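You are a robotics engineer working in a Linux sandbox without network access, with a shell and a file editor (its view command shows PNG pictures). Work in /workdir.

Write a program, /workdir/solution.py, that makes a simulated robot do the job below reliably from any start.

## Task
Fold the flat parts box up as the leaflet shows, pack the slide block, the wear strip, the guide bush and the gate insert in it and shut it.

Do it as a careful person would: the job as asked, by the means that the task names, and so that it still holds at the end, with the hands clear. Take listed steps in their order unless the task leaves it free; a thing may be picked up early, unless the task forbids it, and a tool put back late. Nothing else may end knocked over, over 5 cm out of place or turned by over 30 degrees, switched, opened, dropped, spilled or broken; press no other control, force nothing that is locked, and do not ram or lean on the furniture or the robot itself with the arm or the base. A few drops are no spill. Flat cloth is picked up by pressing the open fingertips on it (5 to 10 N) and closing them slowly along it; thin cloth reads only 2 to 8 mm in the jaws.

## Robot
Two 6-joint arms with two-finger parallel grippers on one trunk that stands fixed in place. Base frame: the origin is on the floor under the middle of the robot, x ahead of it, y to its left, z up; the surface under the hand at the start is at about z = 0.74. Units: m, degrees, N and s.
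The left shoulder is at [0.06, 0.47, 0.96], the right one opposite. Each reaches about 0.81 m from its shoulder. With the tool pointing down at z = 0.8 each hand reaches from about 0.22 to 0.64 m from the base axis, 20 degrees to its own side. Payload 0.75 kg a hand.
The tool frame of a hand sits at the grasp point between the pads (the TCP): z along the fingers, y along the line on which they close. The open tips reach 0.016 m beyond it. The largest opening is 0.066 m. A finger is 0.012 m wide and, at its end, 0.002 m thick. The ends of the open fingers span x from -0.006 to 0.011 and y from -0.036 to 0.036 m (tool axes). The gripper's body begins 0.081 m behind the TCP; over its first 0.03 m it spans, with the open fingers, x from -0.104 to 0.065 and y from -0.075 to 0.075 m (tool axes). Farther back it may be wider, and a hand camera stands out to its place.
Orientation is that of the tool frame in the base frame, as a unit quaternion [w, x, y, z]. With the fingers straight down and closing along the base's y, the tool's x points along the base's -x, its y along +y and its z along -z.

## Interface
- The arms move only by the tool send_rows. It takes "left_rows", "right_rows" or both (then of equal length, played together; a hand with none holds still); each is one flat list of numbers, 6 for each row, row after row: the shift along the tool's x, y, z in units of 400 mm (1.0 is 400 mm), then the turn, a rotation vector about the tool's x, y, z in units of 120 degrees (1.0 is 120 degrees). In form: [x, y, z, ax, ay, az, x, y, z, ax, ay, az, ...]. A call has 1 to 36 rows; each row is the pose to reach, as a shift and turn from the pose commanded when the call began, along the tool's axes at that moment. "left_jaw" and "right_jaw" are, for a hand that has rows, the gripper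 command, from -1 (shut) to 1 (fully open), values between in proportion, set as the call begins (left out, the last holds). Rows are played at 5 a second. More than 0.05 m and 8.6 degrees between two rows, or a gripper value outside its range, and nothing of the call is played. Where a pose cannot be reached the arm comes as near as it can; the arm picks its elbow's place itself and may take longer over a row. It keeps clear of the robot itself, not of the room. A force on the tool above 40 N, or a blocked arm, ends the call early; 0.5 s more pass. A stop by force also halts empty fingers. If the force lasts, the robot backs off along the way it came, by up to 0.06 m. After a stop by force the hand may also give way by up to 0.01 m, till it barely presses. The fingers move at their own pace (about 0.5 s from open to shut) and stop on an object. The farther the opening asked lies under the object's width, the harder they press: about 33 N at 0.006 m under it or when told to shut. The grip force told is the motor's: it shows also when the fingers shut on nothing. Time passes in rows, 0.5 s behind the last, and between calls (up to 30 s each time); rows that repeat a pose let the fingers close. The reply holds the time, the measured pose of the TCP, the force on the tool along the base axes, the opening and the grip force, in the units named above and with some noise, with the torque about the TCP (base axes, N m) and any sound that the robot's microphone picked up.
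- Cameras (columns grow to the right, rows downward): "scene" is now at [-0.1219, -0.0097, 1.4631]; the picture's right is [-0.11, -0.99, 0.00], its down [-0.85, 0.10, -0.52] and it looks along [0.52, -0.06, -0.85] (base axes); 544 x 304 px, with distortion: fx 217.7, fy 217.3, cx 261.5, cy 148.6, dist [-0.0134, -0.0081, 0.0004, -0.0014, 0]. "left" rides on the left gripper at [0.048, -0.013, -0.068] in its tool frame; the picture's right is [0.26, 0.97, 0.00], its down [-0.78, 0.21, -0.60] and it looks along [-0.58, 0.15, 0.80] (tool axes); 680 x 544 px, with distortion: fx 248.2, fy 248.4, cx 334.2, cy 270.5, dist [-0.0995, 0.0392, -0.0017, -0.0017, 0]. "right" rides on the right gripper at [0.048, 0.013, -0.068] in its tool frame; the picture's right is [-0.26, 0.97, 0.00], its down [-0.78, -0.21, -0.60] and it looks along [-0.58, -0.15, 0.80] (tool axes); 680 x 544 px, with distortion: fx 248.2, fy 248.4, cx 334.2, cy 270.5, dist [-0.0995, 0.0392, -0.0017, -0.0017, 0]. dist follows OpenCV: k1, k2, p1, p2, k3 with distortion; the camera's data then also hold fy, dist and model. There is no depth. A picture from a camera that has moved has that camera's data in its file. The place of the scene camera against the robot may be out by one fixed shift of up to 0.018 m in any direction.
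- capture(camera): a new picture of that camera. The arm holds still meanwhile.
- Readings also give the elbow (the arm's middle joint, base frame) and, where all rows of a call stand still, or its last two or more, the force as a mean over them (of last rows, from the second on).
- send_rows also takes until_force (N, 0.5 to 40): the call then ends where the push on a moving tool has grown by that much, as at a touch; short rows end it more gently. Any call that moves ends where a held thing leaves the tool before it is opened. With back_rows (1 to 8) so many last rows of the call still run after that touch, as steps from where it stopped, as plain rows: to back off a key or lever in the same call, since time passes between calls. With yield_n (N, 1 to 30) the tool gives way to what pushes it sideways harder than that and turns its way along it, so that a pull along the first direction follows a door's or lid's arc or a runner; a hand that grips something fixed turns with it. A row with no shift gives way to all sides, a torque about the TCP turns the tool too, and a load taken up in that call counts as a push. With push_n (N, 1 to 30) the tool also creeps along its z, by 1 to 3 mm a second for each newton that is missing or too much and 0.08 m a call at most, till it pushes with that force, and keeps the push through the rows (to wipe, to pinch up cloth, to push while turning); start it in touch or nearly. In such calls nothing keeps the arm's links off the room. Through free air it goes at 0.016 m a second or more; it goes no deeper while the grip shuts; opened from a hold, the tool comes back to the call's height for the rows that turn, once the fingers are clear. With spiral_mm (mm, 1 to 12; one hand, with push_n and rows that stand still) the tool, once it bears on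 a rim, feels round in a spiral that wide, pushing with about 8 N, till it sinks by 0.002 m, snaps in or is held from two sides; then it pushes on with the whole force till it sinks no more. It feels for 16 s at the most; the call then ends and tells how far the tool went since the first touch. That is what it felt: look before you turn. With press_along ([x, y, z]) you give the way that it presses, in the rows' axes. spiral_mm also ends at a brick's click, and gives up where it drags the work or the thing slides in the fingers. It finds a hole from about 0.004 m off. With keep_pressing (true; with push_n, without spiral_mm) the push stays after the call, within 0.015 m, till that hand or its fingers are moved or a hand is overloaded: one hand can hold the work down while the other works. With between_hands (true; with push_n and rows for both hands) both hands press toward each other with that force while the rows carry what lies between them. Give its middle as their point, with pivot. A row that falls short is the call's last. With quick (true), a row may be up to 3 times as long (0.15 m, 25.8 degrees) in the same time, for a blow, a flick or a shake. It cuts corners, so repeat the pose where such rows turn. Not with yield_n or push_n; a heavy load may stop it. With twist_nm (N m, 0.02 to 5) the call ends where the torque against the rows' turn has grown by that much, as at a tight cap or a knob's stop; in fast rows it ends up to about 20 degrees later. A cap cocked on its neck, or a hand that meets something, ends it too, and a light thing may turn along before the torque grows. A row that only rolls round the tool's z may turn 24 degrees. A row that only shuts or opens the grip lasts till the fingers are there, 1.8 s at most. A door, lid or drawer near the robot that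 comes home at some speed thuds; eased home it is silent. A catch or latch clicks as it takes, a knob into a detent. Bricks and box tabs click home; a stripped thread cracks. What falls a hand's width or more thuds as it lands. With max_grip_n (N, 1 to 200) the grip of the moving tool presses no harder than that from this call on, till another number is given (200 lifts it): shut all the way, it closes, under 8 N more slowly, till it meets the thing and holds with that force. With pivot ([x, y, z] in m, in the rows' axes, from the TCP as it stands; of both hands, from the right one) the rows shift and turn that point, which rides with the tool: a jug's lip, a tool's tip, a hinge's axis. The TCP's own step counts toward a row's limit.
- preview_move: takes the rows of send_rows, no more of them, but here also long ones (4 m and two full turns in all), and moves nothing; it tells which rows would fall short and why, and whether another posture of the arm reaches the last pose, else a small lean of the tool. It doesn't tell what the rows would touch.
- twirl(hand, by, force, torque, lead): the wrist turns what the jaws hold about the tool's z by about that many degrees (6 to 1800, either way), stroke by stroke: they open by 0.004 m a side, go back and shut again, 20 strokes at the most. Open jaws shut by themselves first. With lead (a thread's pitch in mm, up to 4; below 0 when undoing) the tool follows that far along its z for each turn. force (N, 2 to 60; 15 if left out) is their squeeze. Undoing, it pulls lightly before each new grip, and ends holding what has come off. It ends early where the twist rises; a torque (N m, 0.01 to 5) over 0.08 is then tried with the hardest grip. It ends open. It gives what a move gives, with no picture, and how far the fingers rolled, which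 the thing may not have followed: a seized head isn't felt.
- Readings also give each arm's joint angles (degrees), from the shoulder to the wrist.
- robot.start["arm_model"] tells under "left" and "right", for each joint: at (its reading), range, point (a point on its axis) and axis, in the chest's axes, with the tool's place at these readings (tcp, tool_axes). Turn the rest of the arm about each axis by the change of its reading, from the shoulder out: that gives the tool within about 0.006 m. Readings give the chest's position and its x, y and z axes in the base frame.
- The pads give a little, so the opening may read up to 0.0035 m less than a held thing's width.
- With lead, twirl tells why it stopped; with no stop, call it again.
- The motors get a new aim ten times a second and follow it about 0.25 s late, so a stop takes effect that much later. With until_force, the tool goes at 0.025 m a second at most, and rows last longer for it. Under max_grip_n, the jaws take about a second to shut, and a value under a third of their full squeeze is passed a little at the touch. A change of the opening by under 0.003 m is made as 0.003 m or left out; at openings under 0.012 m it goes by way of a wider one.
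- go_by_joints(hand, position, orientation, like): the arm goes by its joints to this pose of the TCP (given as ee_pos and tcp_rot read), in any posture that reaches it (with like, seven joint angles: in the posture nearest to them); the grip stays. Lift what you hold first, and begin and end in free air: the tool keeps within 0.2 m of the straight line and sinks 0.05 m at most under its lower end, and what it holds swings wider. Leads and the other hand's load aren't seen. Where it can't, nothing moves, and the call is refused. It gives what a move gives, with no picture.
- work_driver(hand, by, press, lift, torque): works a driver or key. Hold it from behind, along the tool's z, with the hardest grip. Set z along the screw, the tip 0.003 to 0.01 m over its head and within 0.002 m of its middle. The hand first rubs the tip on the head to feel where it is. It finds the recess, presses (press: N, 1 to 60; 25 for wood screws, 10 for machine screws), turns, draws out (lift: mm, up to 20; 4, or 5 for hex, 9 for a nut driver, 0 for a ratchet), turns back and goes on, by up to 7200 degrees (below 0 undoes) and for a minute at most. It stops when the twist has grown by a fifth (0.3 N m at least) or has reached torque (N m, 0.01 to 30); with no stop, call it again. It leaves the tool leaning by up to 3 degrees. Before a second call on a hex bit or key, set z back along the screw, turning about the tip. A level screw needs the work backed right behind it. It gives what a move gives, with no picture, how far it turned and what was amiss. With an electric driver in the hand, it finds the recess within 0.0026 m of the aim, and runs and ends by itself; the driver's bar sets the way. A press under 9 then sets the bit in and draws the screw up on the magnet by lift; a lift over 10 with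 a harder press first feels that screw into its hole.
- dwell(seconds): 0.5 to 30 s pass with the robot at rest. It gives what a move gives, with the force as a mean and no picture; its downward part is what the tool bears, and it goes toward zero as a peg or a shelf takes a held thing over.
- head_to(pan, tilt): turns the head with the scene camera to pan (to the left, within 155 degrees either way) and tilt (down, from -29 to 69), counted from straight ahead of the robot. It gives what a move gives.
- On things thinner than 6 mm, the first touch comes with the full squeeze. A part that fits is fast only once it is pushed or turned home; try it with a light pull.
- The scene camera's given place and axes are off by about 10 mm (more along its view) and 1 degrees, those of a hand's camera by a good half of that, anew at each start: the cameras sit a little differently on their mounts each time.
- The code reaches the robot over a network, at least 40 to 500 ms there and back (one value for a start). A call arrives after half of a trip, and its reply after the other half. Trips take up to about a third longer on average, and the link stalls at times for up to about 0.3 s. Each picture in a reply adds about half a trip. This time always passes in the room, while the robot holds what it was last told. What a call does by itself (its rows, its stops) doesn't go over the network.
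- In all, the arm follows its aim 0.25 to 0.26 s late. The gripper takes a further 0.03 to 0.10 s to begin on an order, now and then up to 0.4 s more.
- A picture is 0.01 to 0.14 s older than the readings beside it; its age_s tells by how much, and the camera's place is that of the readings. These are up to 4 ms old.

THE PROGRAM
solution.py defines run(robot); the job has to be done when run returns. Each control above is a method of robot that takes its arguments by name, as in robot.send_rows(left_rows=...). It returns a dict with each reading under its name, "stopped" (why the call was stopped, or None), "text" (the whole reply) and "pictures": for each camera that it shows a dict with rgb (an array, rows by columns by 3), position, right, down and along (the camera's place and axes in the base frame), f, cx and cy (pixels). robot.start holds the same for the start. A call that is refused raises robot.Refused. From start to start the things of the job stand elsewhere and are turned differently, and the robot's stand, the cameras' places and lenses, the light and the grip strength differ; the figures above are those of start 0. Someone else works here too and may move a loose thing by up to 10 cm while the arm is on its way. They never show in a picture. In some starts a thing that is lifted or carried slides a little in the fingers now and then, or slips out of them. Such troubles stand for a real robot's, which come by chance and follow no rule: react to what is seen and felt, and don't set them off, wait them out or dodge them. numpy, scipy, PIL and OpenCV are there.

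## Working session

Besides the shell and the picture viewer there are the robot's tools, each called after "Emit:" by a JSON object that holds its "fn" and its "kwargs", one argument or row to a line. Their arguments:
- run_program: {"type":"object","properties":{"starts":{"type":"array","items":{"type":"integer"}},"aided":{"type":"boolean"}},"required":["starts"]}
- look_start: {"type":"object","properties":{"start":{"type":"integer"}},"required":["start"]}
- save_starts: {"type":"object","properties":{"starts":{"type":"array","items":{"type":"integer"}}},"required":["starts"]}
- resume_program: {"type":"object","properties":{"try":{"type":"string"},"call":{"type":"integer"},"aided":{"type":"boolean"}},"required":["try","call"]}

Start 0 reads:
time: 0.0
left_ee_pos: [0.3735, 0.1868, 1.0162]
left_tcp_rot: [-0.004, 0.001, 1.0, 0.005]
left_force: [0.3, -0.1, 0.7]
left_torque: [0.06, 0.07, -0.02]
left_width: 0.0661
left_grasp_force: 0.1
left_joint angles: [42.2, 13.1, 0.0, 81.3, -0.1, 86.4, 42.0]
left_elbow: [0.153, 0.3851, 1.2392]
right_ee_pos: [0.3676, -0.1972, 0.9856]
right_tcp_rot: [-0.005, -0.002, 1.0, -0.005]
right_force: [-0.2, -0.5, 0.5]
right_torque: [0.02, 0.06, 0.01]
right_width: 0.0661
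right_grasp_force: 0.0
right_joint angles: [41.6, 11.8, 0.0, 89.1, 0.0, 80.1, 41.4]
right_elbow: [0.1491, -0.3911, 1.242]
chest position: [0.0, 0.0001, 0.96]
chest axes: [[1.0, 0.0, 0.0], [0.0, 1.0, 0.0], [0.0, 0.0, 1.0]]
head pan, tilt: [-6.5, 58.5]
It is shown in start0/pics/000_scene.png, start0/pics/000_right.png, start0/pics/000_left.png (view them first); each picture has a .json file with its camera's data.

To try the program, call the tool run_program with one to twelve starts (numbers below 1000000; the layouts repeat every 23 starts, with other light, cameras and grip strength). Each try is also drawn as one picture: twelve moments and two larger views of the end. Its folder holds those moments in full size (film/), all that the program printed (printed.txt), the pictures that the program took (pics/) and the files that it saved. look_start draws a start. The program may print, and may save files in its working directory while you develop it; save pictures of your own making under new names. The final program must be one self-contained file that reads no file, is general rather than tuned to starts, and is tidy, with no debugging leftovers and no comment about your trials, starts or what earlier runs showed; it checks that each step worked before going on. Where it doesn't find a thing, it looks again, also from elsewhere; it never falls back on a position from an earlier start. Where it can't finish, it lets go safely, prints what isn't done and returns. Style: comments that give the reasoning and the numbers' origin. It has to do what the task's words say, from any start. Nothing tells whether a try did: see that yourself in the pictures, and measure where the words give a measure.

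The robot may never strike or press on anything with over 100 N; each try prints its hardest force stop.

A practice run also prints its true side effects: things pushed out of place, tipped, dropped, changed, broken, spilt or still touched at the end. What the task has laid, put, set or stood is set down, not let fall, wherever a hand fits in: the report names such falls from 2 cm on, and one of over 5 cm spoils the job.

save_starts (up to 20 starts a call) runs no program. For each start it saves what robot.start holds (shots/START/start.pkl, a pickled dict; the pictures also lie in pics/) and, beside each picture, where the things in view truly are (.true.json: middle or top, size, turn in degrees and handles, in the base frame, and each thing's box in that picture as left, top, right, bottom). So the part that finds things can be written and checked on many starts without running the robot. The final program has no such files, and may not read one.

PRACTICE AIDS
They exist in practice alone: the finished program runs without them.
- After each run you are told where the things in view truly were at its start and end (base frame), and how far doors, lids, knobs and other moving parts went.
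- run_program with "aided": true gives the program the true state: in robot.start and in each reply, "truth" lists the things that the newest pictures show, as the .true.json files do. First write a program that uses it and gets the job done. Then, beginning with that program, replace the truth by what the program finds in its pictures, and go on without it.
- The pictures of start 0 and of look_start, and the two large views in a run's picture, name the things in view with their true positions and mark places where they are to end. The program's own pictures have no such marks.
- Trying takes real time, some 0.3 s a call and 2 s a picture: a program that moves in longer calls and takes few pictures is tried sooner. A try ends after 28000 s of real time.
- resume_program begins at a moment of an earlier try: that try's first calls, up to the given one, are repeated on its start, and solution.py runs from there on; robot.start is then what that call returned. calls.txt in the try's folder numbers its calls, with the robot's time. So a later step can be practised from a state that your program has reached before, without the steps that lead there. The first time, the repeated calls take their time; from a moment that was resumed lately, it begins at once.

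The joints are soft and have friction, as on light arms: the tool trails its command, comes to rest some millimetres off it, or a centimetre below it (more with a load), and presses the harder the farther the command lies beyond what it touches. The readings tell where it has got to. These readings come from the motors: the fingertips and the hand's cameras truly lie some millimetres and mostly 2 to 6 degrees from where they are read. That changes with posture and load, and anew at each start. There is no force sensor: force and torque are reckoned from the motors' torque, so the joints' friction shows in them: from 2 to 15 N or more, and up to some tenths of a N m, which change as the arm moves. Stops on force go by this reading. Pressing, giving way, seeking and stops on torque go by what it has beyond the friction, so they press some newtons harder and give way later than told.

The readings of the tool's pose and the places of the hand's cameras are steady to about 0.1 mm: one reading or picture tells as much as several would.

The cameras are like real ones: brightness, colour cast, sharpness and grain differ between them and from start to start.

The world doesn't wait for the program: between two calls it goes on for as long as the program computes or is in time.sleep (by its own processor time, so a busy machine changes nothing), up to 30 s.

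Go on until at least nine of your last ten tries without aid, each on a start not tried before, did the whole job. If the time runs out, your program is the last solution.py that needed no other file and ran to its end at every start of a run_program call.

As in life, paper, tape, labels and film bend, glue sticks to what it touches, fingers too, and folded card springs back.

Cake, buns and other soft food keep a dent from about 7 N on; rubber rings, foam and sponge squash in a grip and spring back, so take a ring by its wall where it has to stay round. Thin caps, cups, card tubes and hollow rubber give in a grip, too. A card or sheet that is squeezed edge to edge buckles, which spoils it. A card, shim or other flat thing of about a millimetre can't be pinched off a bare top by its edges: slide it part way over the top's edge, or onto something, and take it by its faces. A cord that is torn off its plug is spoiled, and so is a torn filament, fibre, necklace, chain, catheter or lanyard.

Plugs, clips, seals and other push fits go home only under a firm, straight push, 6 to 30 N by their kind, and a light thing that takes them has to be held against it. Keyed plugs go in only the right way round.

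```bash
cd /workdir; ls -laR . | head -50; for f in start0/pics/*.json; do echo $f; cat $f; echo; done; nproc; free -g; python3 -V
```

```text
.:
total 16
drwxr-xr-x  4 agent agent 4096 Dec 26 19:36 .
drwxr-xr-x 22 root  root  4096 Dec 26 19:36 ..
drwxr-xr-x  2 agent agent 4096 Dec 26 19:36 pics
drwxr-xr-x  3 agent agent 4096 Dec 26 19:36 start0

./pics:
total 8
drwxr-xr-x 2 agent agent 4096 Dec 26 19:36 .
drwxr-xr-x 4 agent agent 4096 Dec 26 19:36 ..

./start0:
total 12
drwxr-xr-x 3 agent agent 4096 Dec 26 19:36 .
drwxr-xr-x 4 agent agent 4096 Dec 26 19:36 ..
drwxr-xr-x 2 agent agent 4096 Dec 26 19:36 pics

./start0/pics:
total 1120
drwxr-xr-x 2 agent agent   4096 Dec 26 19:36 .
drwxr-xr-x 3 agent agent   4096 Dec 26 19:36 ..
-rw-r--r-- 1 agent agent    278 Jan  1  1970 000_left.json
-rw-r--r-- 1 agent agent 484033 Jan  1  1970 000_left.png
-rw-r--r-- 1 agent agent    278 Jan  1  1970 000_right.json
-rw-r--r-- 1 agent agent 407510 Jan  1  1970 000_right.png
-rw-r--r-- 1 agent agent    281 Jan  1  1970 000_scene.json
-rw-r--r-- 1 agent agent 228160 Jan  1  1970 000_scene.png
start0/pics/000_left.json
{"position": [0.3267, 0.1744, 1.0837], "right": [-0.2533, 0.9674, 0.0109], "down": [0.7803, 0.1977, 0.5933], "along": [0.5717, 0.1588, -0.8049], "f": 248.2, "cx": 334.2, "cy": 270.5, "fy": 248.4, "dist": [-0.0995, 0.0392, -0.0017, -0.0017, 0], "model": "radial", "age_s": 0.036}
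start0/pics/000_right.json
{"position": [0.3203, -0.1836, 1.0532], "right": [0.2526, 0.9675, -0.0134], "down": [0.7821, -0.196, 0.5914], "along": [0.5696, -0.16, -0.8063], "f": 248.2, "cx": 334.2, "cy": 270.5, "fy": 248.4, "dist": [-0.0995, 0.0392, -0.0017, -0.0017, 0], "model": "radial", "age_s": 0.045}
start0/pics/000_scene.json
{"position": [-0.1219, -0.0097, 1.4631], "right": [-0.1131, -0.9936, 0.0], "down": [-0.8473, 0.0964, -0.5222], "along": [0.5189, -0.0591, -0.8528], "f": 217.7, "cx": 261.5, "cy": 148.6, "fy": 217.3, "dist": [-0.0134, -0.0081, 0.0004, -0.0014, 0], "model": "radial", "age_s": 0.026}
2
               total        used        free      shared  buff/cache   available
Mem:               3           0           3           0           0           3
Swap:              0           0           0
Python 3.13.15
```

View /workdir/start0/pics/000_scene.png

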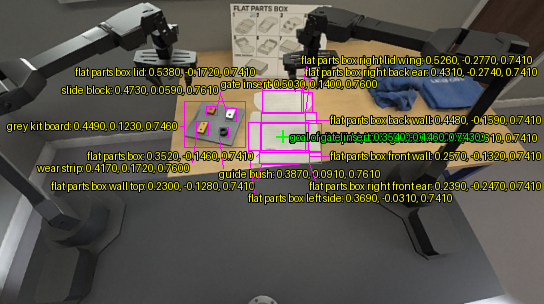

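View /workdir/start0/pics/000_right.png

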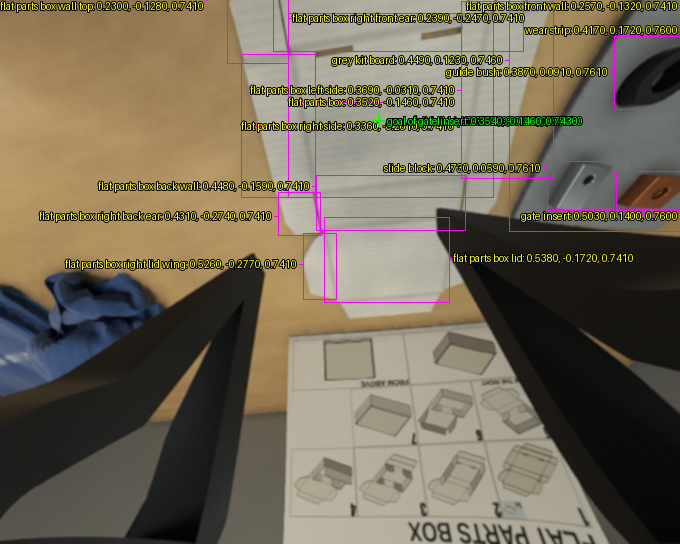

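View /workdir/start0/pics/000_left.png

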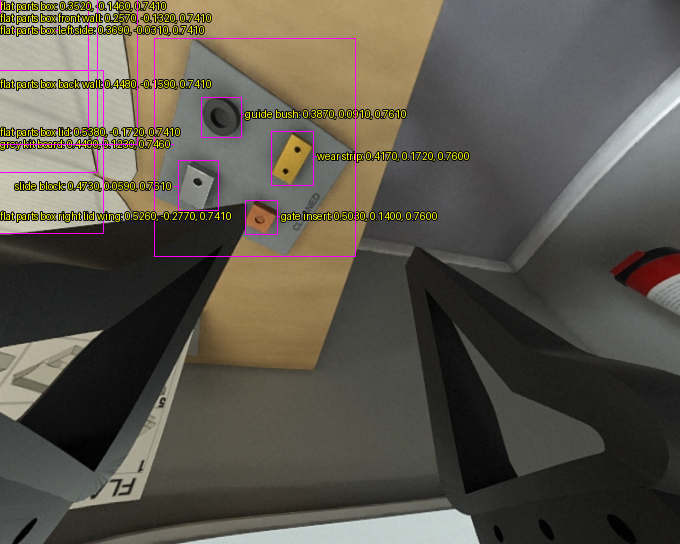

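Emit:
{"fn": "save_starts", "kwargs": {
  "starts": [0,1,2,3,4,5,6,7,8,9,10,11,12,13,14,15,16,17,18,19]
}}

```text
shots/0: start.pkl, pics/000_scene.true.json, pics/000_right.true.json, pics/000_left.true.json
shots/1: start.pkl, pics/000_scene.true.json, pics/000_right.true.json, pics/000_left.true.json
shots/2: start.pkl, pics/000_scene.true.json, pics/000_right.true.json, pics/000_left.true.json
shots/3: start.pkl, pics/000_scene.true.json, pics/000_right.true.json, pics/000_left.true.json
shots/4: start.pkl, pics/000_scene.true.json, pics/000_right.true.json, pics/000_left.true.json
shots/5: start.pkl, pics/000_scene.true.json, pics/000_right.true.json, pics/000_left.true.json
shots/6: start.pkl, pics/000_scene.true.json, pics/000_right.true.json, pics/000_left.true.json
shots/7: start.pkl, pics/000_scene.true.json, pics/000_right.true.json, pics/000_left.true.json
shots/8: start.pkl, pics/000_scene.true.json, pics/000_right.true.json, pics/000_left.true.json
shots/9: start.pkl, pics/000_scene.true.json, pics/000_right.true.json, pics/000_left.true.json
shots/10: start.pkl, pics/000_scene.true.json, pics/000_right.true.json, pics/000_left.true.json
shots/11: start.pkl, pics/000_scene.true.json, pics/000_right.true.json, pics/000_left.true.json
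shots/12: start.pkl, pics/000_scene.true.json, pics/000_right.true.json, pics/000_left.true.json
shots/13: start.pkl, pics/000_scene.true.json, pics/000_right.true.json, pics/000_left.true.json
shots/14: start.pkl, pics/000_scene.true.json, pics/000_right.true.json, pics/000_left.true.json
shots/15: start.pkl, pics/000_scene.true.json, pics/000_right.true.json, pics/000_left.true.json
shots/16: start.pkl, pics/000_scene.true.json, pics/000_right.true.json, pics/000_left.true.json
shots/17: start.pkl, pics/000_scene.true.json, pics/000_right.true.json, pics/000_left.true.json
shots/18: start.pkl, pics/000_scene.true.json, pics/000_right.true.json, pics/000_left.true.json
shots/19: start.pkl, pics/000_scene.true.json, pics/000_right.true.json, pics/000_left.true.json
```

```bash
cd /workdir; ls shots/0 shots/0/pics; cat shots/0/pics/000_scene.true.json; echo; python3 -c "
import pickle
d=pickle.load(open('shots/0/start.pkl','rb'))
for k,v in d.items():
    if k=='pictures':
        for c,p in v.items(): print(c,{kk:(vv if kk!='rgb' else vv.shape) for kk,vv in p.items()})
    else: print(k,repr(v))
"; pip list 2>/dev/null
```

```text
shots/0:
pics
start.pkl

shots/0/pics:
000_left.json
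000_left.png
000_left.true.json
000_right.json
000_right.png
000_right.true.json
000_scene.json
000_scene.png
000_scene.true.json
{"time_s": 0.0, "things": [{"name": "flat parts box", "centre": [0.352, -0.146, 0.741], "size": [0.183, 0.143, 0.003], "yaw": -98.0, "tilt": 0, "foot_top_z": [0.74, 0.743], "box": [260, 122, 308, 152]}, {"name": "slide block", "centre": [0.473, 0.059, 0.761], "size": [0.05, 0.032, 0.018], "yaw": 160.0, "tilt": 0, "foot_top_z": [0.752, 0.77], "box": [225, 108, 236, 121]}, {"name": "flat parts box inside", "top": [0.354, -0.146, 0.743], "size": [0.156, 0.106], "yaw": -98.0}, {"name": "wear strip", "centre": [0.417, 0.172, 0.76], "size": [0.054, 0.028, 0.016], "yaw": 160.0, "tilt": 0, "foot_top_z": [0.752, 0.768], "box": [196, 121, 208, 135]}, {"name": "guide bush", "centre": [0.387, 0.091, 0.761], "size": [0.036, 0.036, 0.018], "yaw": 160.0, "tilt": 0, "foot_top_z": [0.752, 0.77], "box": [219, 127, 228, 137]}, {"name": "gate insert", "centre": [0.503, 0.14, 0.76], "size": [0.034, 0.034, 0.017], "yaw": 160.0, "tilt": 0, "foot_top_z": [0.752, 0.769], "box": [206, 106, 217, 115]}, {"name": "flat parts box right side", "centre": [0.336, -0.261, 0.741], "moves": "turns", "axis": [-0.99, 0.14, 0.0], "pivot": [0.339, -0.236, 0.741], "now": 0.0, "shut_open": [90.0, 0.0], "box": [305, 123, 321, 152]}, {"name": "flat parts box back wall", "centre": [0.448, -0.159, 0.741], "moves": "turns", "axis": [-0.14, -0.99, 0.0], "pivot": [0.423, -0.156, 0.741], "now": -0.0, "shut_open": [90.0, 0.0], "box": [261, 112, 305, 123]}, {"name": "flat parts box right back ear", "centre": [0.431, -0.274, 0.741], "handles": [[0.452, -0.273, 0.741]], "moves": "turns", "axis": [-0.14, -0.99, 0.0], "pivot": [0.403, -0.271, 0.741], "now": 0.0, "shut_open": [90.0, 0.0], "box": [305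, 112, 316, 123]}, {"name": "flat parts box front wall", "centre": [0.257, -0.132, 0.741], "moves": "turns", "axis": [0.14, 0.99, 0.0], "pivot": [0.282, -0.136, 0.741], "now": -0.0, "shut_open": [90.0, 0.0], "box": [259, 150, 309, 163]}, {"name": "flat parts box right front ear", "centre": [0.239, -0.247, 0.741], "handles": [[0.218, -0.239, 0.741]], "moves": "turns", "axis": [0.14, 0.99, 0.0], "pivot": [0.268, -0.252, 0.741], "now": -0.0, "shut_open": [90.0, 0.0], "box": [309, 151, 321, 163]}, {"name": "grey kit board", "centre": [0.449, 0.123, 0.746], "size": [0.19, 0.2, 0.012], "yaw": 160.0, "tilt": 0, "foot_top_z": [0.74, 0.752], "box": [184, 101, 245, 147]}, {"name": "flat parts box wall top", "centre": [0.23, -0.128, 0.741], "moves": "turns", "axis": [0.14, 0.99, 0.0], "pivot": [0.233, -0.129, 0.741], "now": -0.0, "shut_open": [90.0, 0.0], "box": [261, 163, 298, 164]}, {"name": "flat parts box left side", "centre": [0.369, -0.031, 0.741], "moves": "turns", "axis": [0.99, -0.14, 0.0], "pivot": [0.365, -0.055, 0.741], "now": 0.0, "shut_open": [90.0, 0.0], "box": [248, 122, 261, 150]}, {"name": "flat parts box lid", "centre": [0.538, -0.172, 0.741], "moves": "turns", "axis": [-0.14, -0.99, 0.0], "pivot": [0.472, -0.163, 0.741], "now": 0.0, "shut_open": [90.0, 0.0], "box": [262, 90, 303, 113]}, {"name": "flat parts box right lid wing", "centre": [0.526, -0.277, 0.741], "handles": [[0.535, -0.293, 0.741]], "moves": "turns", "axis": [-0.99, 0.14, 0.0], "pivot": [0.526, -0.258, 0.741], "now": 0.0, "shut_open": [90.0, 0.0], "box": [301, 92, 312, 112]}]}
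stopped None
text 'time: 0.0\nleft_ee_pos: [0.3735, 0.1868, 1.0162]\nleft_tcp_rot: [-0.004, 0.001, 1.0, 0.005]\nleft_force: [0.3, -0.1, 0.7]\nleft_torque: [0.06, 0.07, -0.02]\nleft_width: 0.0661\nleft_grasp_force: 0.1\nleft_joint angles: [42.2, 13.1, 0.0, 81.3, -0.1, 86.4, 42.0]\nleft_elbow: [0.153, 0.3851, 1.2392]\nright_ee_pos: [0.3676, -0.1972, 0.9856]\nright_tcp_rot: [-0.005, -0.002, 1.0, -0.005]\nright_force: [-0.2, -0.5, 0.5]\nright_torque: [0.02, 0.06, 0.01]\nright_width: 0.0661\nright_grasp_force: 0.0\nright_joint angles: [41.6, 11.8, 0.0, 89.1, 0.0, 80.1, 41.4]\nright_elbow: [0.1491, -0.3911, 1.242]\nchest position: [0.0, 0.0001, 0.96]\nchest axes: [[1.0, 0.0, 0.0], [0.0, 1.0, 0.0], [0.0, 0.0, 1.0]]\nhead pan, tilt: [-6.5, 58.5]'
time 0.0
left_ee_pos [0.3735, 0.1868, 1.0162]
left_tcp_rot [-0.004, 0.001, 1.0, 0.005]
left_force [0.3, -0.1, 0.7]
left_torque [0.06, 0.07, -0.02]
left_width 0.0661
left_grasp_force 0.1
left_joint angles [42.2, 13.1, 0.0, 81.3, -0.1, 86.4, 42.0]
left_elbow [0.153, 0.3851, 1.2392]
right_ee_pos [0.3676, -0.1972, 0.9856]
right_tcp_rot [-0.005, -0.002, 1.0, -0.005]
right_force [-0.2, -0.5, 0.5]
right_torque [0.02, 0.06, 0.01]
right_width 0.0661
right_grasp_force 0.0
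right_joint angles [41.6, 11.8, 0.0, 89.1, 0.0, 80.1, 41.4]
right_elbow [0.1491, -0.3911, 1.242]
chest position [0.0, 0.0001, 0.96]
chest axes [[1.0, 0.0, 0.0], [0.0, 1.0, 0.0], [0.0, 0.0, 1.0]]
head pan, tilt [-6.5, 58.5]
scene {'position': array([-0.1219, -0.0097,  1.4631]), 'right': array([-0.1131, -0.9936,  0.    ]), 'down': array([-0.8473,  0.0964, -0.5222]), 'along': array([ 0.5189, -0.0591, -0.8528]), 'f': 217.7, 'cx': 261.5, 'cy': 148.6, 'fy': 217.3, 'dist': array([-0.0134, -0.0081,  0.0004, -0.0014,  0.    ]), 'model': 'radial', 'age_s': 0.026, 'rgb': (304, 544, 3)}
right {'position': array([ 0.3203, -0.1836,  1.0532]), 'right': array([ 0.2526,  0.9675, -0.0134]), 'down': array([ 0.7821, -0.196 ,  0.5914]), 'along': array([ 0.5696, -0.16  , -0.8063]), 'f': 248.2, 'cx': 334.2, 'cy': 270.5, 'fy': 248.4, 'dist': array([-0.0995,  0.0392, -0.0017, -0.0017,  0.    ]), 'model': 'radial', 'age_s': 0.045, 'rgb': (544, 680, 3)}
left {'position': array([0.3267, 0.1744, 1.0837]), 'right': array([-0.2533,  0.9674,  0.0109]), 'down': array([0.7803, 0.1977, 0.5933]), 'along': array([ 0.5717,  0.1588, -0.8049]), 'f': 248.2, 'cx': 334.2, 'cy': 270.5, 'fy': 248.4, 'dist': array([-0.0995,  0.0392, -0.0017, -0.0017,  0.    ]), 'model': 'radial', 'age_s': 0.036, 'rgb': (544, 680, 3)}
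arm_model {'left': {'at': [42.18, 13.07, 0.0, 81.28, -0.12, 86.38, 42.0], 'range': [[-175.0, 175.0], [-104.0, 70.0], [0.0, 0.0], [2.0, 178.0], [-175.0, 175.0], [-105.0, 126.0], [-175.0, 175.0]], 'point': [[0.06, 0.47, -0.048], [0.06, 0.47, 0.0], [0.06, 0.47, 0.0], [0.1533, 0.3855, 0.2788], [0.301, 0.2516, 0.2636], [0.3749, 0.1846, 0.256], [0.3741, 0.1857, 0.1512]], 'axis': [[0.0, 0.0, -1.0], [0.6715, 0.741, 0.0], [0.0, 0.0, 0.0], [0.6715, 0.741, 0.0], [-0.7389, 0.6696, 0.0759], [0.6716, 0.7409, 0.0021], [0.0081, -0.0102, 0.9999]], 'slides': [False, False, False, False, False, False, False], 'tcp': [0.3734, 0.1867, 0.0563], 'tool_axes': [[-1.0, 0.0025, 0.0074], [0.0025, 0.9999, 0.0102], [-0.0074, 0.0102, -0.9999]]}, 'right': {'at': [41.61, 11.76, 0.0, 89.05, -0.03, 80.07, 41.36], 'range': [[-175.0, 175.0], [-104.0, 70.0], [0.0, 0.0], [2.0, 178.0], [-175.0, 175.0], [-105.0, 126.0], [-175.0, 175.0]], 'point': [[0.06, -0.47, -0.048], [0.06, -0.47, 0.0], [0.06, -0.47, 0.0], [0.1493, -0.3907, 0.2816], [0.2962, -0.2602, 0.2441], [0.3696, -0.195, 0.2253], [0.3684, -0.1961, 0.1206]], 'axis': [[0.0, 0.0, 1.0], [-0.6641, 0.7477, 0.0], [0.0, 0.0, 0.0], [-0.6641, 0.7477, 0.0], [0.7344, 0.6523, -0.1876], [-0.6641, 0.7476, -0.0005], [-0.0111, -0.0106, -0.9999]], 'slides': [False, False, False, False, False, False, False], 'tcp': [0.3675, -0.1971, 0.0256], 'tool_axes': [[-0.9999, -0.0037, 0.0104], [-0.0038, 0.9999, -0.0105], [-0.0104, -0.0106, -0.9999]]}}
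```

Emit:
{"fn": "save_starts", "kwargs": {
  "starts": [20,21,22]
}}

```text
shots/20: start.pkl, pics/000_scene.true.json, pics/000_right.true.json, pics/000_left.true.json
shots/21: start.pkl, pics/000_scene.true.json, pics/000_right.true.json, pics/000_left.true.json
shots/22: start.pkl, pics/000_scene.true.json, pics/000_right.true.json, pics/000_left.true.json
```

```bash
cd /workdir; cat > /tmp/lay.py <<'E'
import json,glob
for s in range(23):
    T={}
    for c in ['scene','right','left']:
        for t in json.load(open(f'shots/{s}/pics/000_{c}.true.json'))['things']:
            T.setdefault(t['name'],t)
    print('---',s)
    for n,t in T.items():
        if 'moves' in t: continue
        print('  ',n,t.get('centre',t.get('top')),t.get('size'),t.get('yaw'))
E
python3 /tmp/lay.py
python3 - <<'E'
from PIL import Image
import pickle
W=Image.new('RGB',(544*3,304*4))
for i in range(12):
    d=pickle.load(open(f'/workdir/shots/{i}/start.pkl','rb'))
    W.paste(Image.fromarray(d['pictures']['scene']['rgb']),((i%3)*544,(i//3)*304))
W.save('/tmp/a.png')
W=Image.new('RGB',(544*3,304*4))
for i in range(11):
    d=pickle.load(open(f'/workdir/shots/{i+12}/start.pkl','rb'))
    W.paste(Image.fromarray(d['pictures']['scene']['rgb']),((i%3)*544,(i//3)*304))
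W.save('/tmp/b.png')
E
```

```text
--- 0
   flat parts box [0.352, -0.146, 0.741] [0.183, 0.143, 0.003] -98.0
   slide block [0.473, 0.059, 0.761] [0.05, 0.032, 0.018] 160.0
   flat parts box inside [0.354, -0.146, 0.743] [0.156, 0.106] -98.0
   wear strip [0.417, 0.172, 0.76] [0.054, 0.028, 0.016] 160.0
   guide bush [0.387, 0.091, 0.761] [0.036, 0.036, 0.018] 160.0
   gate insert [0.503, 0.14, 0.76] [0.034, 0.034, 0.017] 160.0
   grey kit board [0.449, 0.123, 0.746] [0.19, 0.2, 0.012] 160.0
--- 1
   flat parts box [0.305, -0.108, 0.741] [0.183, 0.143, 0.003] -106.0
   slide block [0.406, 0.195, 0.761] [0.05, 0.032, 0.018] -115.0
   flat parts box inside [0.306, -0.109, 0.743] [0.156, 0.106] -106.0
   wear strip [0.289, 0.149, 0.76] [0.054, 0.028, 0.016] -115.0
   guide bush [0.367, 0.112, 0.761] [0.036, 0.036, 0.018] -115.0
   gate insert [0.328, 0.232, 0.76] [0.034, 0.034, 0.017] -115.0
   grey kit board [0.34, 0.177, 0.746] [0.19, 0.2, 0.012] -115.0
--- 2
   flat parts box [0.43, -0.099, 0.741] [0.183, 0.143, 0.003] 174.0
   slide block [0.47, 0.193, 0.761] [0.05, 0.032, 0.018] -179.0
   flat parts box inside [0.43, -0.101, 0.743] [0.156, 0.106] 174.0
   wear strip [0.376, 0.278, 0.76] [0.054, 0.028, 0.016] -179.0
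   guide bush [0.378, 0.191, 0.761] [0.036, 0.036, 0.018] -179.0
   gate insert [0.468, 0.28, 0.76] [0.034, 0.034, 0.017] -179.0
   grey kit board [0.424, 0.244, 0.746] [0.19, 0.2, 0.012] -179.0
--- 3
   flat parts box [0.325, -0.174, 0.741] [0.183, 0.143, 0.003] -169.0
   slide block [0.336, 0.225, 0.761] [0.05, 0.032, 0.018] -7.0
   flat parts box inside [0.326, -0.175, 0.743] [0.156, 0.106] -169.0
   wear strip [0.417, 0.127, 0.76] [0.054, 0.028, 0.016] -7.0
   guide bush [0.427, 0.214, 0.761] [0.036, 0.036, 0.018] -7.0
   gate insert [0.326, 0.138, 0.76] [0.034, 0.034, 0.017] -7.0
   grey kit board [0.375, 0.168, 0.746] [0.19, 0.2, 0.012] -7.0
--- 4
   flat parts box [0.297, -0.092, 0.741] [0.183, 0.143, 0.003] -109.0
   slide block [0.428, 0.096, 0.761] [0.05, 0.032, 0.018] 103.0
   flat parts box inside [0.299, -0.092, 0.743] [0.156, 0.106] -109.0
   wear strip [0.492, 0.205, 0.76] [0.054, 0.028, 0.016] 103.0
   guide bush [0.407, 0.185, 0.761] [0.036, 0.036, 0.018] 103.0
   gate insert [0.513, 0.116, 0.76] [0.034, 0.034, 0.017] 103.0
   grey kit board [0.469, 0.152, 0.746] [0.19, 0.2, 0.012] 103.0
--- 5
   flat parts box [0.422, -0.258, 0.741] [0.183, 0.143, 0.003] -113.0
   slide block [0.325, 0.043, 0.761] [0.05, 0.032, 0.018] 69.0
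   flat parts box inside [0.424, -0.258, 0.743] [0.156, 0.106] -113.0
   wear strip [0.439, 0.098, 0.76] [0.054, 0.028, 0.016] 69.0
   guide bush [0.357, 0.129, 0.761] [0.036, 0.036, 0.018] 69.0
   gate insert [0.406, 0.012, 0.76] [0.034, 0.034, 0.017] 69.0
   grey kit board [0.389, 0.067, 0.746] [0.19, 0.2, 0.012] 69.0
--- 6
   flat parts box [0.327, -0.175, 0.741] [0.183, 0.143, 0.003] -97.0
   slide block [0.417, 0.053, 0.761] [0.05, 0.032, 0.018] -180.0
   flat parts box inside [0.328, -0.176, 0.743] [0.156, 0.106] -97.0
   wear strip [0.325, 0.14, 0.76] [0.054, 0.028, 0.016] -180.0
   guide bush [0.325, 0.053, 0.761] [0.036, 0.036, 0.018] -180.0
   gate insert [0.417, 0.14, 0.76] [0.034, 0.034, 0.017] -180.0
   grey kit board [0.372, 0.105, 0.746] [0.19, 0.2, 0.012] -180.0
--- 7
   flat parts box [0.357, -0.249, 0.741] [0.183, 0.143, 0.003] 162.0
   slide block [0.431, 0.041, 0.761] [0.05, 0.032, 0.018] 107.0
   flat parts box inside [0.357, -0.25, 0.743] [0.156, 0.106] 162.0
   wear strip [0.486, 0.154, 0.76] [0.054, 0.028, 0.016] 107.0
   guide bush [0.403, 0.128, 0.761] [0.036, 0.036, 0.018] 107.0
   gate insert [0.514, 0.066, 0.76] [0.034, 0.034, 0.017] 107.0
   grey kit board [0.467, 0.099, 0.746] [0.19, 0.2, 0.012] 107.0
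--- 8
   flat parts box [0.445, -0.307, 0.741] [0.183, 0.143, 0.003] -167.0
   slide block [0.335, 0.089, 0.761] [0.05, 0.032, 0.018] 17.0
   flat parts box inside [0.446, -0.308, 0.743] [0.156, 0.106] -167.0
   wear strip [0.448, 0.032, 0.76] [0.054, 0.028, 0.016] 17.0
   guide bush [0.423, 0.115, 0.761] [0.036, 0.036, 0.018] 17.0
   gate insert [0.36, 0.006, 0.76] [0.034, 0.034, 0.017] 17.0
   grey kit board [0.393, 0.052, 0.746] [0.19, 0.2, 0.012] 17.0
--- 9
   flat parts box [0.322, -0.237, 0.741] [0.183, 0.143, 0.003] -104.0
   slide block [0.408, 0.134, 0.761] [0.05, 0.032, 0.018] 5.0
   flat parts box inside [0.324, -0.237, 0.743] [0.156, 0.106] -104.0
   wear strip [0.507, 0.056, 0.76] [0.054, 0.028, 0.016] 5.0
   guide bush [0.499, 0.143, 0.761] [0.036, 0.036, 0.018] 5.0
   gate insert [0.416, 0.047, 0.76] [0.034, 0.034, 0.017] 5.0
--- 10
   flat parts box [0.304, -0.189, 0.741] [0.183, 0.143, 0.003] -120.0
   slide block [0.443, 0.187, 0.761] [0.05, 0.032, 0.018] -21.0
   flat parts box inside [0.305, -0.19, 0.743] [0.156, 0.106] -120.0
   wear strip [0.498, 0.074, 0.76] [0.054, 0.028, 0.016] -21.0
   guide bush [0.529, 0.155, 0.761] [0.036, 0.036, 0.018] -21.0
   gate insert [0.412, 0.106, 0.76] [0.034, 0.034, 0.017] -21.0
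--- 11
   flat parts box [0.381, -0.136, 0.741] [0.183, 0.143, 0.003] -107.0
   slide block [0.448, 0.199, 0.761] [0.05, 0.032, 0.018] 10.0
   flat parts box inside [0.383, -0.137, 0.743] [0.156, 0.106] -107.0
   wear strip [0.553, 0.129, 0.76] [0.054, 0.028, 0.016] 10.0
   guide bush [0.538, 0.215, 0.761] [0.036, 0.036, 0.018] 10.0
   gate insert [0.462, 0.113, 0.76] [0.034, 0.034, 0.017] 10.0
--- 12
   flat parts box [0.294, -0.097, 0.741] [0.183, 0.143, 0.003] 159.0
   slide block [0.511, 0.241, 0.761] [0.05, 0.032, 0.018] -121.0
   flat parts box inside [0.293, -0.099, 0.743] [0.156, 0.106] 159.0
   wear strip [0.389, 0.207, 0.76] [0.054, 0.028, 0.016] -121.0
   guide bush [0.463, 0.162, 0.761] [0.036, 0.036, 0.018] -121.0
   gate insert [0.436, 0.286, 0.76] [0.034, 0.034, 0.017] -121.0
   grey kit board [0.443, 0.229, 0.746] [0.19, 0.2, 0.012] -121.0
--- 13
   flat parts box [0.348, -0.2, 0.741] [0.183, 0.143, 0.003] -130.0
   slide block [0.484, 0.074, 0.761] [0.05, 0.032, 0.018] -133.0
   flat parts box inside [0.349, -0.201, 0.743] [0.156, 0.106] -130.0
   wear strip [0.357, 0.067, 0.76] [0.054, 0.028, 0.016] -133.0
   guide bush [0.421, 0.007, 0.761] [0.036, 0.036, 0.018] -133.0
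   gate insert [0.42, 0.134, 0.76] [0.034, 0.034, 0.017] -133.0
   grey kit board [0.415, 0.077, 0.746] [0.19, 0.2, 0.012] -133.0
--- 14
   flat parts box [0.396, -0.147, 0.741] [0.183, 0.143, 0.003] -107.0
   slide block [0.434, 0.126, 0.761] [0.05, 0.032, 0.018] 90.0
   flat parts box inside [0.398, -0.148, 0.743] [0.156, 0.106] -107.0
   wear strip [0.521, 0.218, 0.76] [0.054, 0.028, 0.016] 90.0
   guide bush [0.434, 0.218, 0.761] [0.036, 0.036, 0.018] 90.0
   gate insert [0.521, 0.126, 0.76] [0.034, 0.034, 0.017] 90.0
--- 15
   flat parts box [0.423, -0.075, 0.741] [0.183, 0.143, 0.003] -166.0
   slide block [0.492, 0.29, 0.761] [0.05, 0.032, 0.018] -84.0
   flat parts box inside [0.423, -0.076, 0.743] [0.156, 0.106] -166.0
   wear strip [0.415, 0.19, 0.76] [0.054, 0.028, 0.016] -84.0
   guide bush [0.502, 0.199, 0.761] [0.036, 0.036, 0.018] -84.0
   gate insert [0.405, 0.281, 0.76] [0.034, 0.034, 0.017] -84.0
   grey kit board [0.445, 0.24, 0.746] [0.19, 0.2, 0.012] -84.0
--- 16
   flat parts box [0.489, -0.229, 0.741] [0.183, 0.143, 0.003] 142.0
   slide block [0.517, 0.026, 0.761] [0.05, 0.032, 0.018] 160.0
   flat parts box inside [0.488, -0.23, 0.743] [0.156, 0.106] 142.0
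   wear strip [0.46, 0.139, 0.76] [0.054, 0.028, 0.016] 160.0
   guide bush [0.431, 0.058, 0.761] [0.036, 0.036, 0.018] 160.0
   gate insert [0.547, 0.108, 0.76] [0.034, 0.034, 0.017] 160.0
   grey kit board [0.492, 0.091, 0.746] [0.19, 0.2, 0.012] 160.0
--- 17
   flat parts box [0.513, -0.172, 0.741] [0.183, 0.143, 0.003] 169.0
   slide block [0.559, 0.169, 0.761] [0.05, 0.032, 0.018] -170.0
   flat parts box inside [0.512, -0.174, 0.743] [0.156, 0.106] 169.0
   wear strip [0.453, 0.237, 0.76] [0.054, 0.028, 0.016] -170.0
   guide bush [0.469, 0.152, 0.761] [0.036, 0.036, 0.018] -170.0
   gate insert [0.543, 0.254, 0.76] [0.034, 0.034, 0.017] -170.0
   grey kit board [0.505, 0.211, 0.746] [0.19, 0.2, 0.012] -170.0
--- 18
   flat parts box [0.332, -0.125, 0.741] [0.183, 0.143, 0.003] -91.0
   slide block [0.401, 0.233, 0.761] [0.05, 0.032, 0.018] -32.0
   flat parts box inside [0.334, -0.125, 0.743] [0.156, 0.106] -91.0
   wear strip [0.434, 0.111, 0.76] [0.054, 0.028, 0.016] -32.0
   guide bush [0.479, 0.185, 0.761] [0.036, 0.036, 0.018] -32.0
   gate insert [0.355, 0.159, 0.76] [0.034, 0.034, 0.017] -32.0
--- 19
   flat parts box [0.294, -0.247, 0.741] [0.183, 0.143, 0.003] -63.0
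   slide block [0.456, 0.166, 0.761] [0.05, 0.032, 0.018] -58.0
   flat parts box inside [0.296, -0.246, 0.743] [0.156, 0.106] -63.0
   wear strip [0.43, 0.042, 0.76] [0.054, 0.028, 0.016] -58.0
   guide bush [0.504, 0.088, 0.761] [0.036, 0.036, 0.018] -58.0
   gate insert [0.382, 0.12, 0.76] [0.034, 0.034, 0.017] -58.0
   grey kit board [0.435, 0.1, 0.746] [0.19, 0.2, 0.012] -58.0
--- 20
   flat parts box [0.339, -0.151, 0.741] [0.183, 0.143, 0.003] -79.0
   slide block [0.481, 0.127, 0.761] [0.05, 0.032, 0.018] -177.0
   flat parts box inside [0.341, -0.15, 0.743] [0.156, 0.106] -79.0
   wear strip [0.384, 0.209, 0.76] [0.054, 0.028, 0.016] -177.0
   guide bush [0.389, 0.122, 0.761] [0.036, 0.036, 0.018] -177.0
   gate insert [0.476, 0.214, 0.76] [0.034, 0.034, 0.017] -177.0
--- 21
   flat parts box [0.315, -0.232, 0.741] [0.183, 0.143, 0.003] -71.0
   slide block [0.499, 0.037, 0.761] [0.05, 0.032, 0.018] 163.0
   flat parts box inside [0.317, -0.232, 0.743] [0.156, 0.106] -71.0
   wear strip [0.436, 0.147, 0.76] [0.054, 0.028, 0.016] 163.0
   guide bush [0.411, 0.063, 0.761] [0.036, 0.036, 0.018] 163.0
   gate insert [0.524, 0.12, 0.76] [0.034, 0.034, 0.017] 163.0
   grey kit board [0.471, 0.1, 0.746] [0.19, 0.2, 0.012] 163.0
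--- 22
   flat parts box [0.38, -0.129, 0.741] [0.183, 0.143, 0.003] -104.0
   slide block [0.464, 0.238, 0.761] [0.05, 0.032, 0.018] -55.0
   flat parts box inside [0.382, -0.129, 0.743] [0.156, 0.106] -104.0
   wear strip [0.445, 0.112, 0.76] [0.054, 0.028, 0.016] -55.0
   guide bush [0.516, 0.162, 0.761] [0.036, 0.036, 0.018] -55.0
   gate insert [0.393, 0.188, 0.76] [0.034, 0.034, 0.017] -55.0
   grey kit board [0.447, 0.171, 0.746] [0.19, 0.2, 0.012] -55.0
```

View /tmp/a.png

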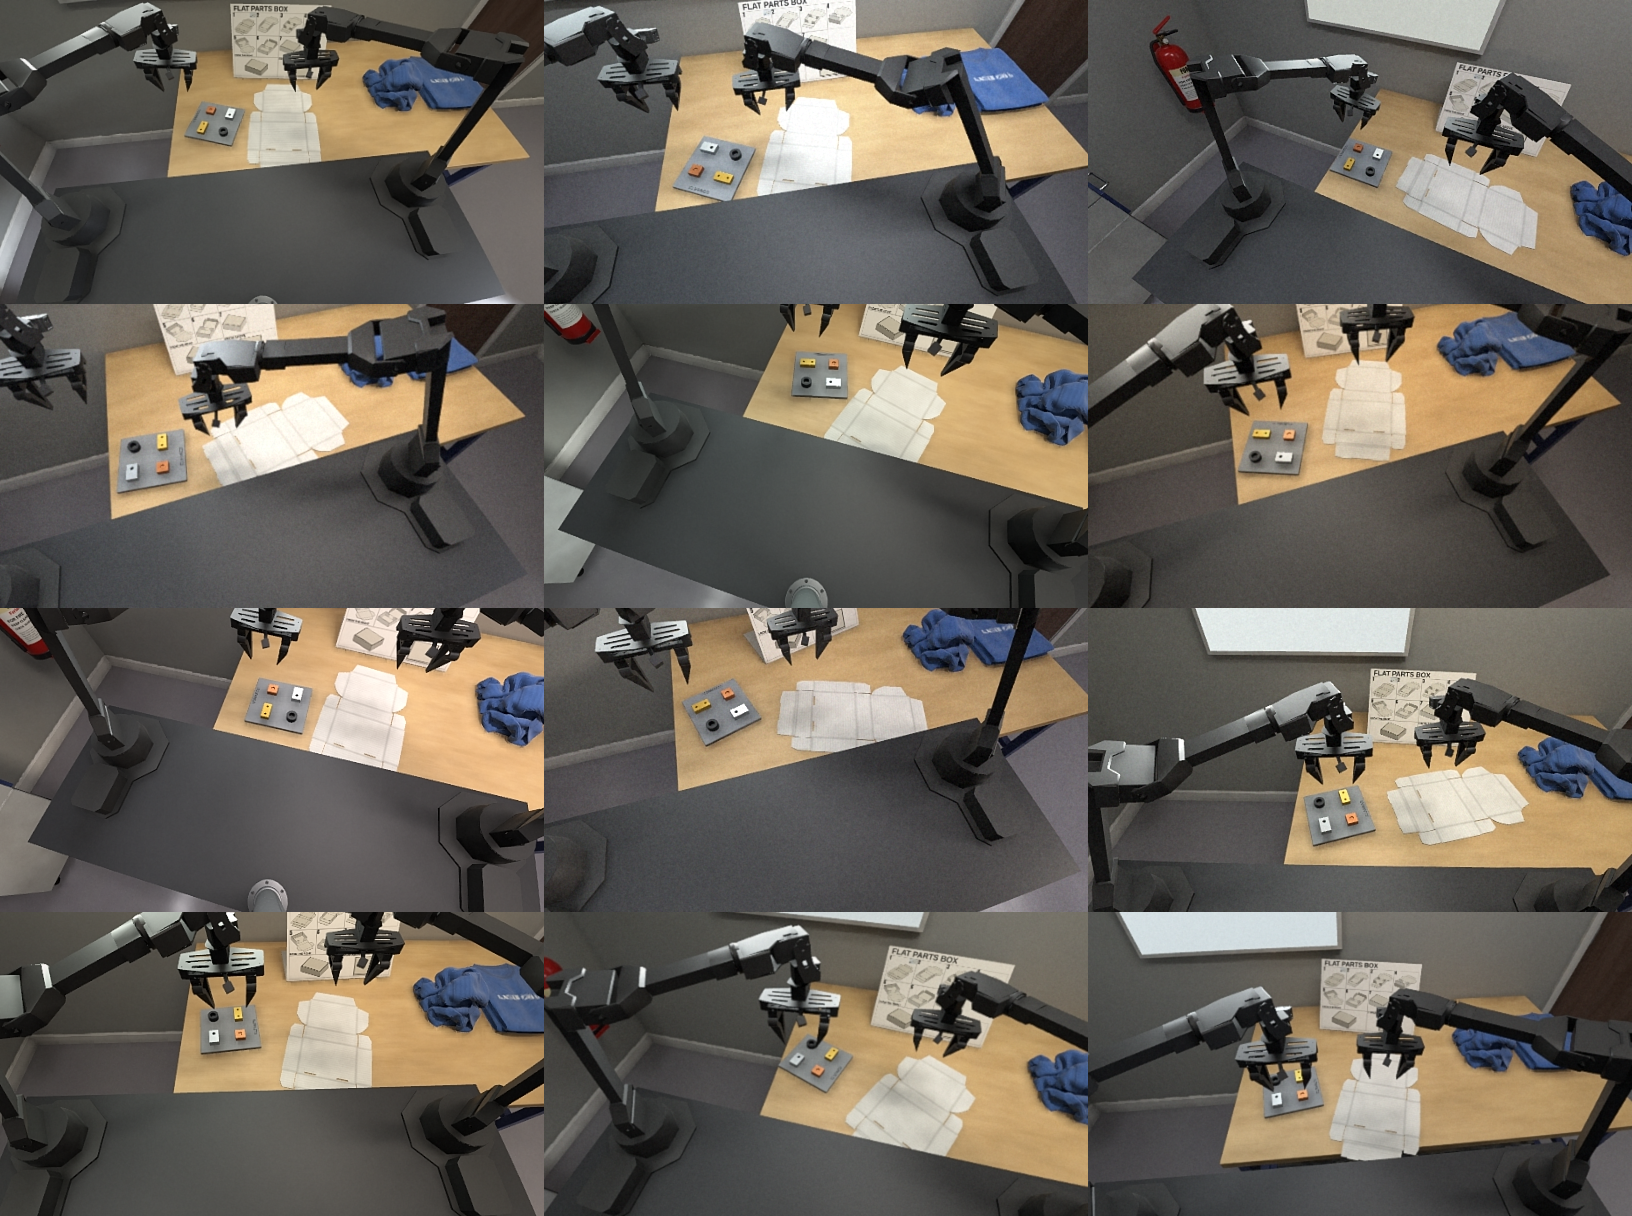

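View /tmp/b.png

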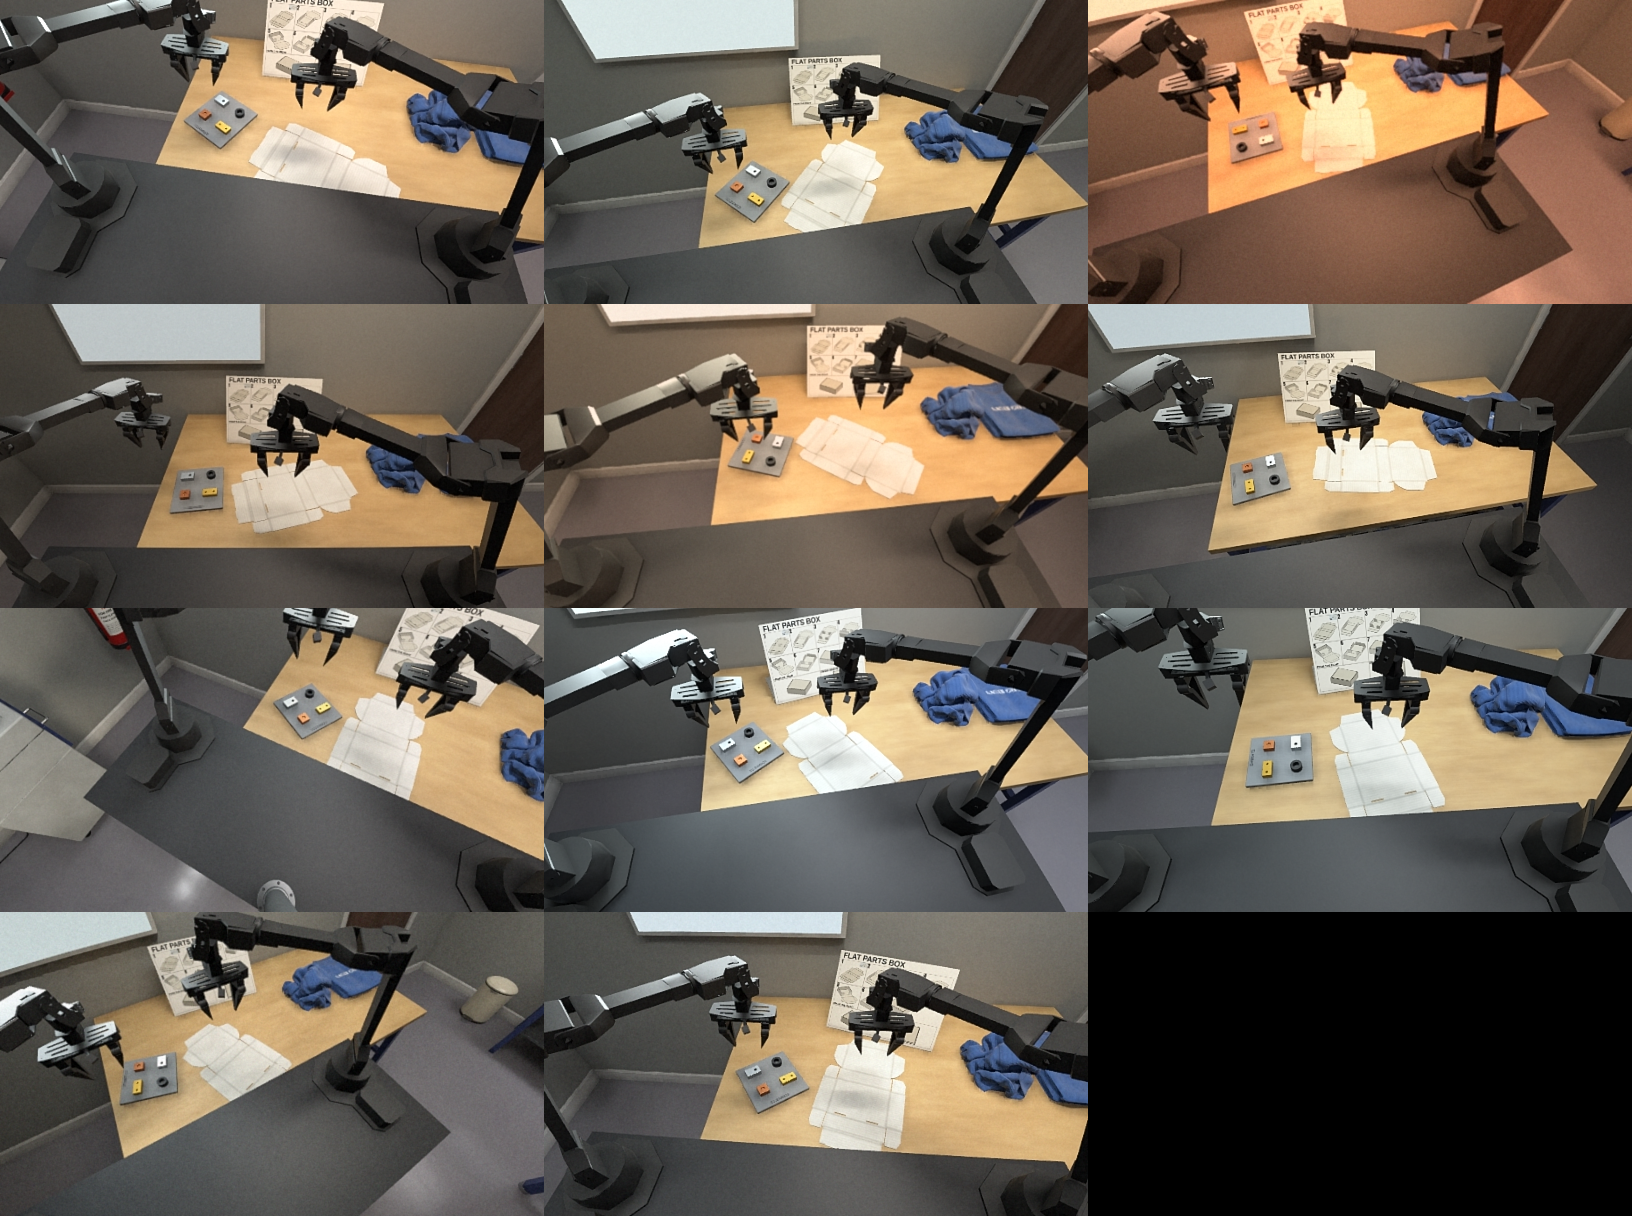

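```bash
mkdir -p /workdir/dev; cd /workdir; cat > dev/base0.py <<'E'
import numpy as np, cv2, pickle
from scipy.spatial.transform import Rotation as Rot
def quat(q): return Rot.from_quat([q[1],q[2],q[3],q[0]]).as_matrix()
def unit(v):
    v=np.asarray(v,float); return v/np.linalg.norm(v)
def frame(z,y):
    z=unit(z); y=np.asarray(y,float); y=unit(y-z*(y@z)); return np.column_stack([np.cross(y,z),y,z])
class Bot:
    def __init__(s,robot):
        s.r=robot; s.last=robot.start
        s.cmd={h:(np.array(robot.start[h+'_ee_pos']),quat(robot.start[h+'_tcp_rot'])) for h in('left','right')}
    def pose(s,h): return np.array(s.last[h+'_ee_pos']),quat(s.last[h+'_tcp_rot'])
    def move(s,step=0.04,astep=7.5,hold=0,jaw={},opts={},**tg):
        n=1
        for h,(p,R) in tg.items():
            p0,R0=s.cmd[h]
            n=max(n,int(np.ceil(np.linalg.norm(np.array(p)-p0)/step)),int(np.ceil(np.degrees(Rot.from_matrix(R0.T@R).magnitude())/astep)))
        paths={}
        for h,(p,R) in tg.items():
            p0,R0=s.cmd[h]; rv=Rot.from_matrix(R0.T@R).as_rotvec()
            paths[h]=[(p0+(np.array(p)-p0)*k/n,R0@Rot.from_rotvec(rv*k/n).as_matrix()) for k in list(range(1,n+1))+[n]*hold]
        return s.play(paths,jaw,opts)
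    def play(s,paths,jaw={},opts={}):
        n=len(next(iter(paths.values())))
        for a in range(0,n,36):
            kw=dict(opts)
            for h,P in paths.items():
                p0,R0=s.cmd[h]; rows=[]
                for p,R in P[a:a+36]:
                    rows+=list(R0.T@(p-p0)/0.4)+list(np.degrees(Rot.from_matrix(R0.T@R).as_rotvec())/120)
                kw[h+'_rows']=[float(x) for x in rows]
                if h in jaw: kw[h+'_jaw']=jaw[h]
                s.cmd[h]=P[a:a+36][-1]
            s.last=s.r.send_rows(**kw)
            if s.last['stopped']: print('STOP',s.last['stopped']); break
        return s.last
E
cat dev/base0.py > solution.py; cat >> solution.py <<'E'
def run(robot):
    b=Bot(robot)
    print([m for m in dir(robot) if not m.startswith('_')])
    a=np.radians(45)
    R=frame([np.sin(a),0,-np.cos(a)],[0,1,0])
    r=b.move(right=([0.56,-0.19,0.93],R),hold=2)
    print(r['text']); print(r.keys()); print(r['pictures'].keys())
    r=robot.capture(camera='right'); print(r['text']); print(r.keys())
    r=b.move(right=([0.62,-0.21,0.86],R),hold=2)
    print(r['text'])
    robot.capture(camera='right')
    r=b.move(right=([0.64,-0.25,0.92],R),hold=2)
    robot.capture(camera='right')
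    a=np.radians(-30)
    R=frame([np.sin(a),0,-np.cos(a)],[0,1,0])
    r=b.move(right=([0.38,-0.15,0.95],R),hold=2)
    print(r['text'])
    robot.capture(camera='right')
    r=b.move(right=([0.30,-0.15,0.85],R),hold=2)
    print(r['text'])
    robot.capture(camera='right')
    r=b.move(right=([0.48,-0.17,0.85],R),hold=2)
    print(r['text'])
    r=robot.capture(camera='right')
    print(r.get('truth'))
    robot.capture(camera='scene')
E
```

```text
(no output)
```

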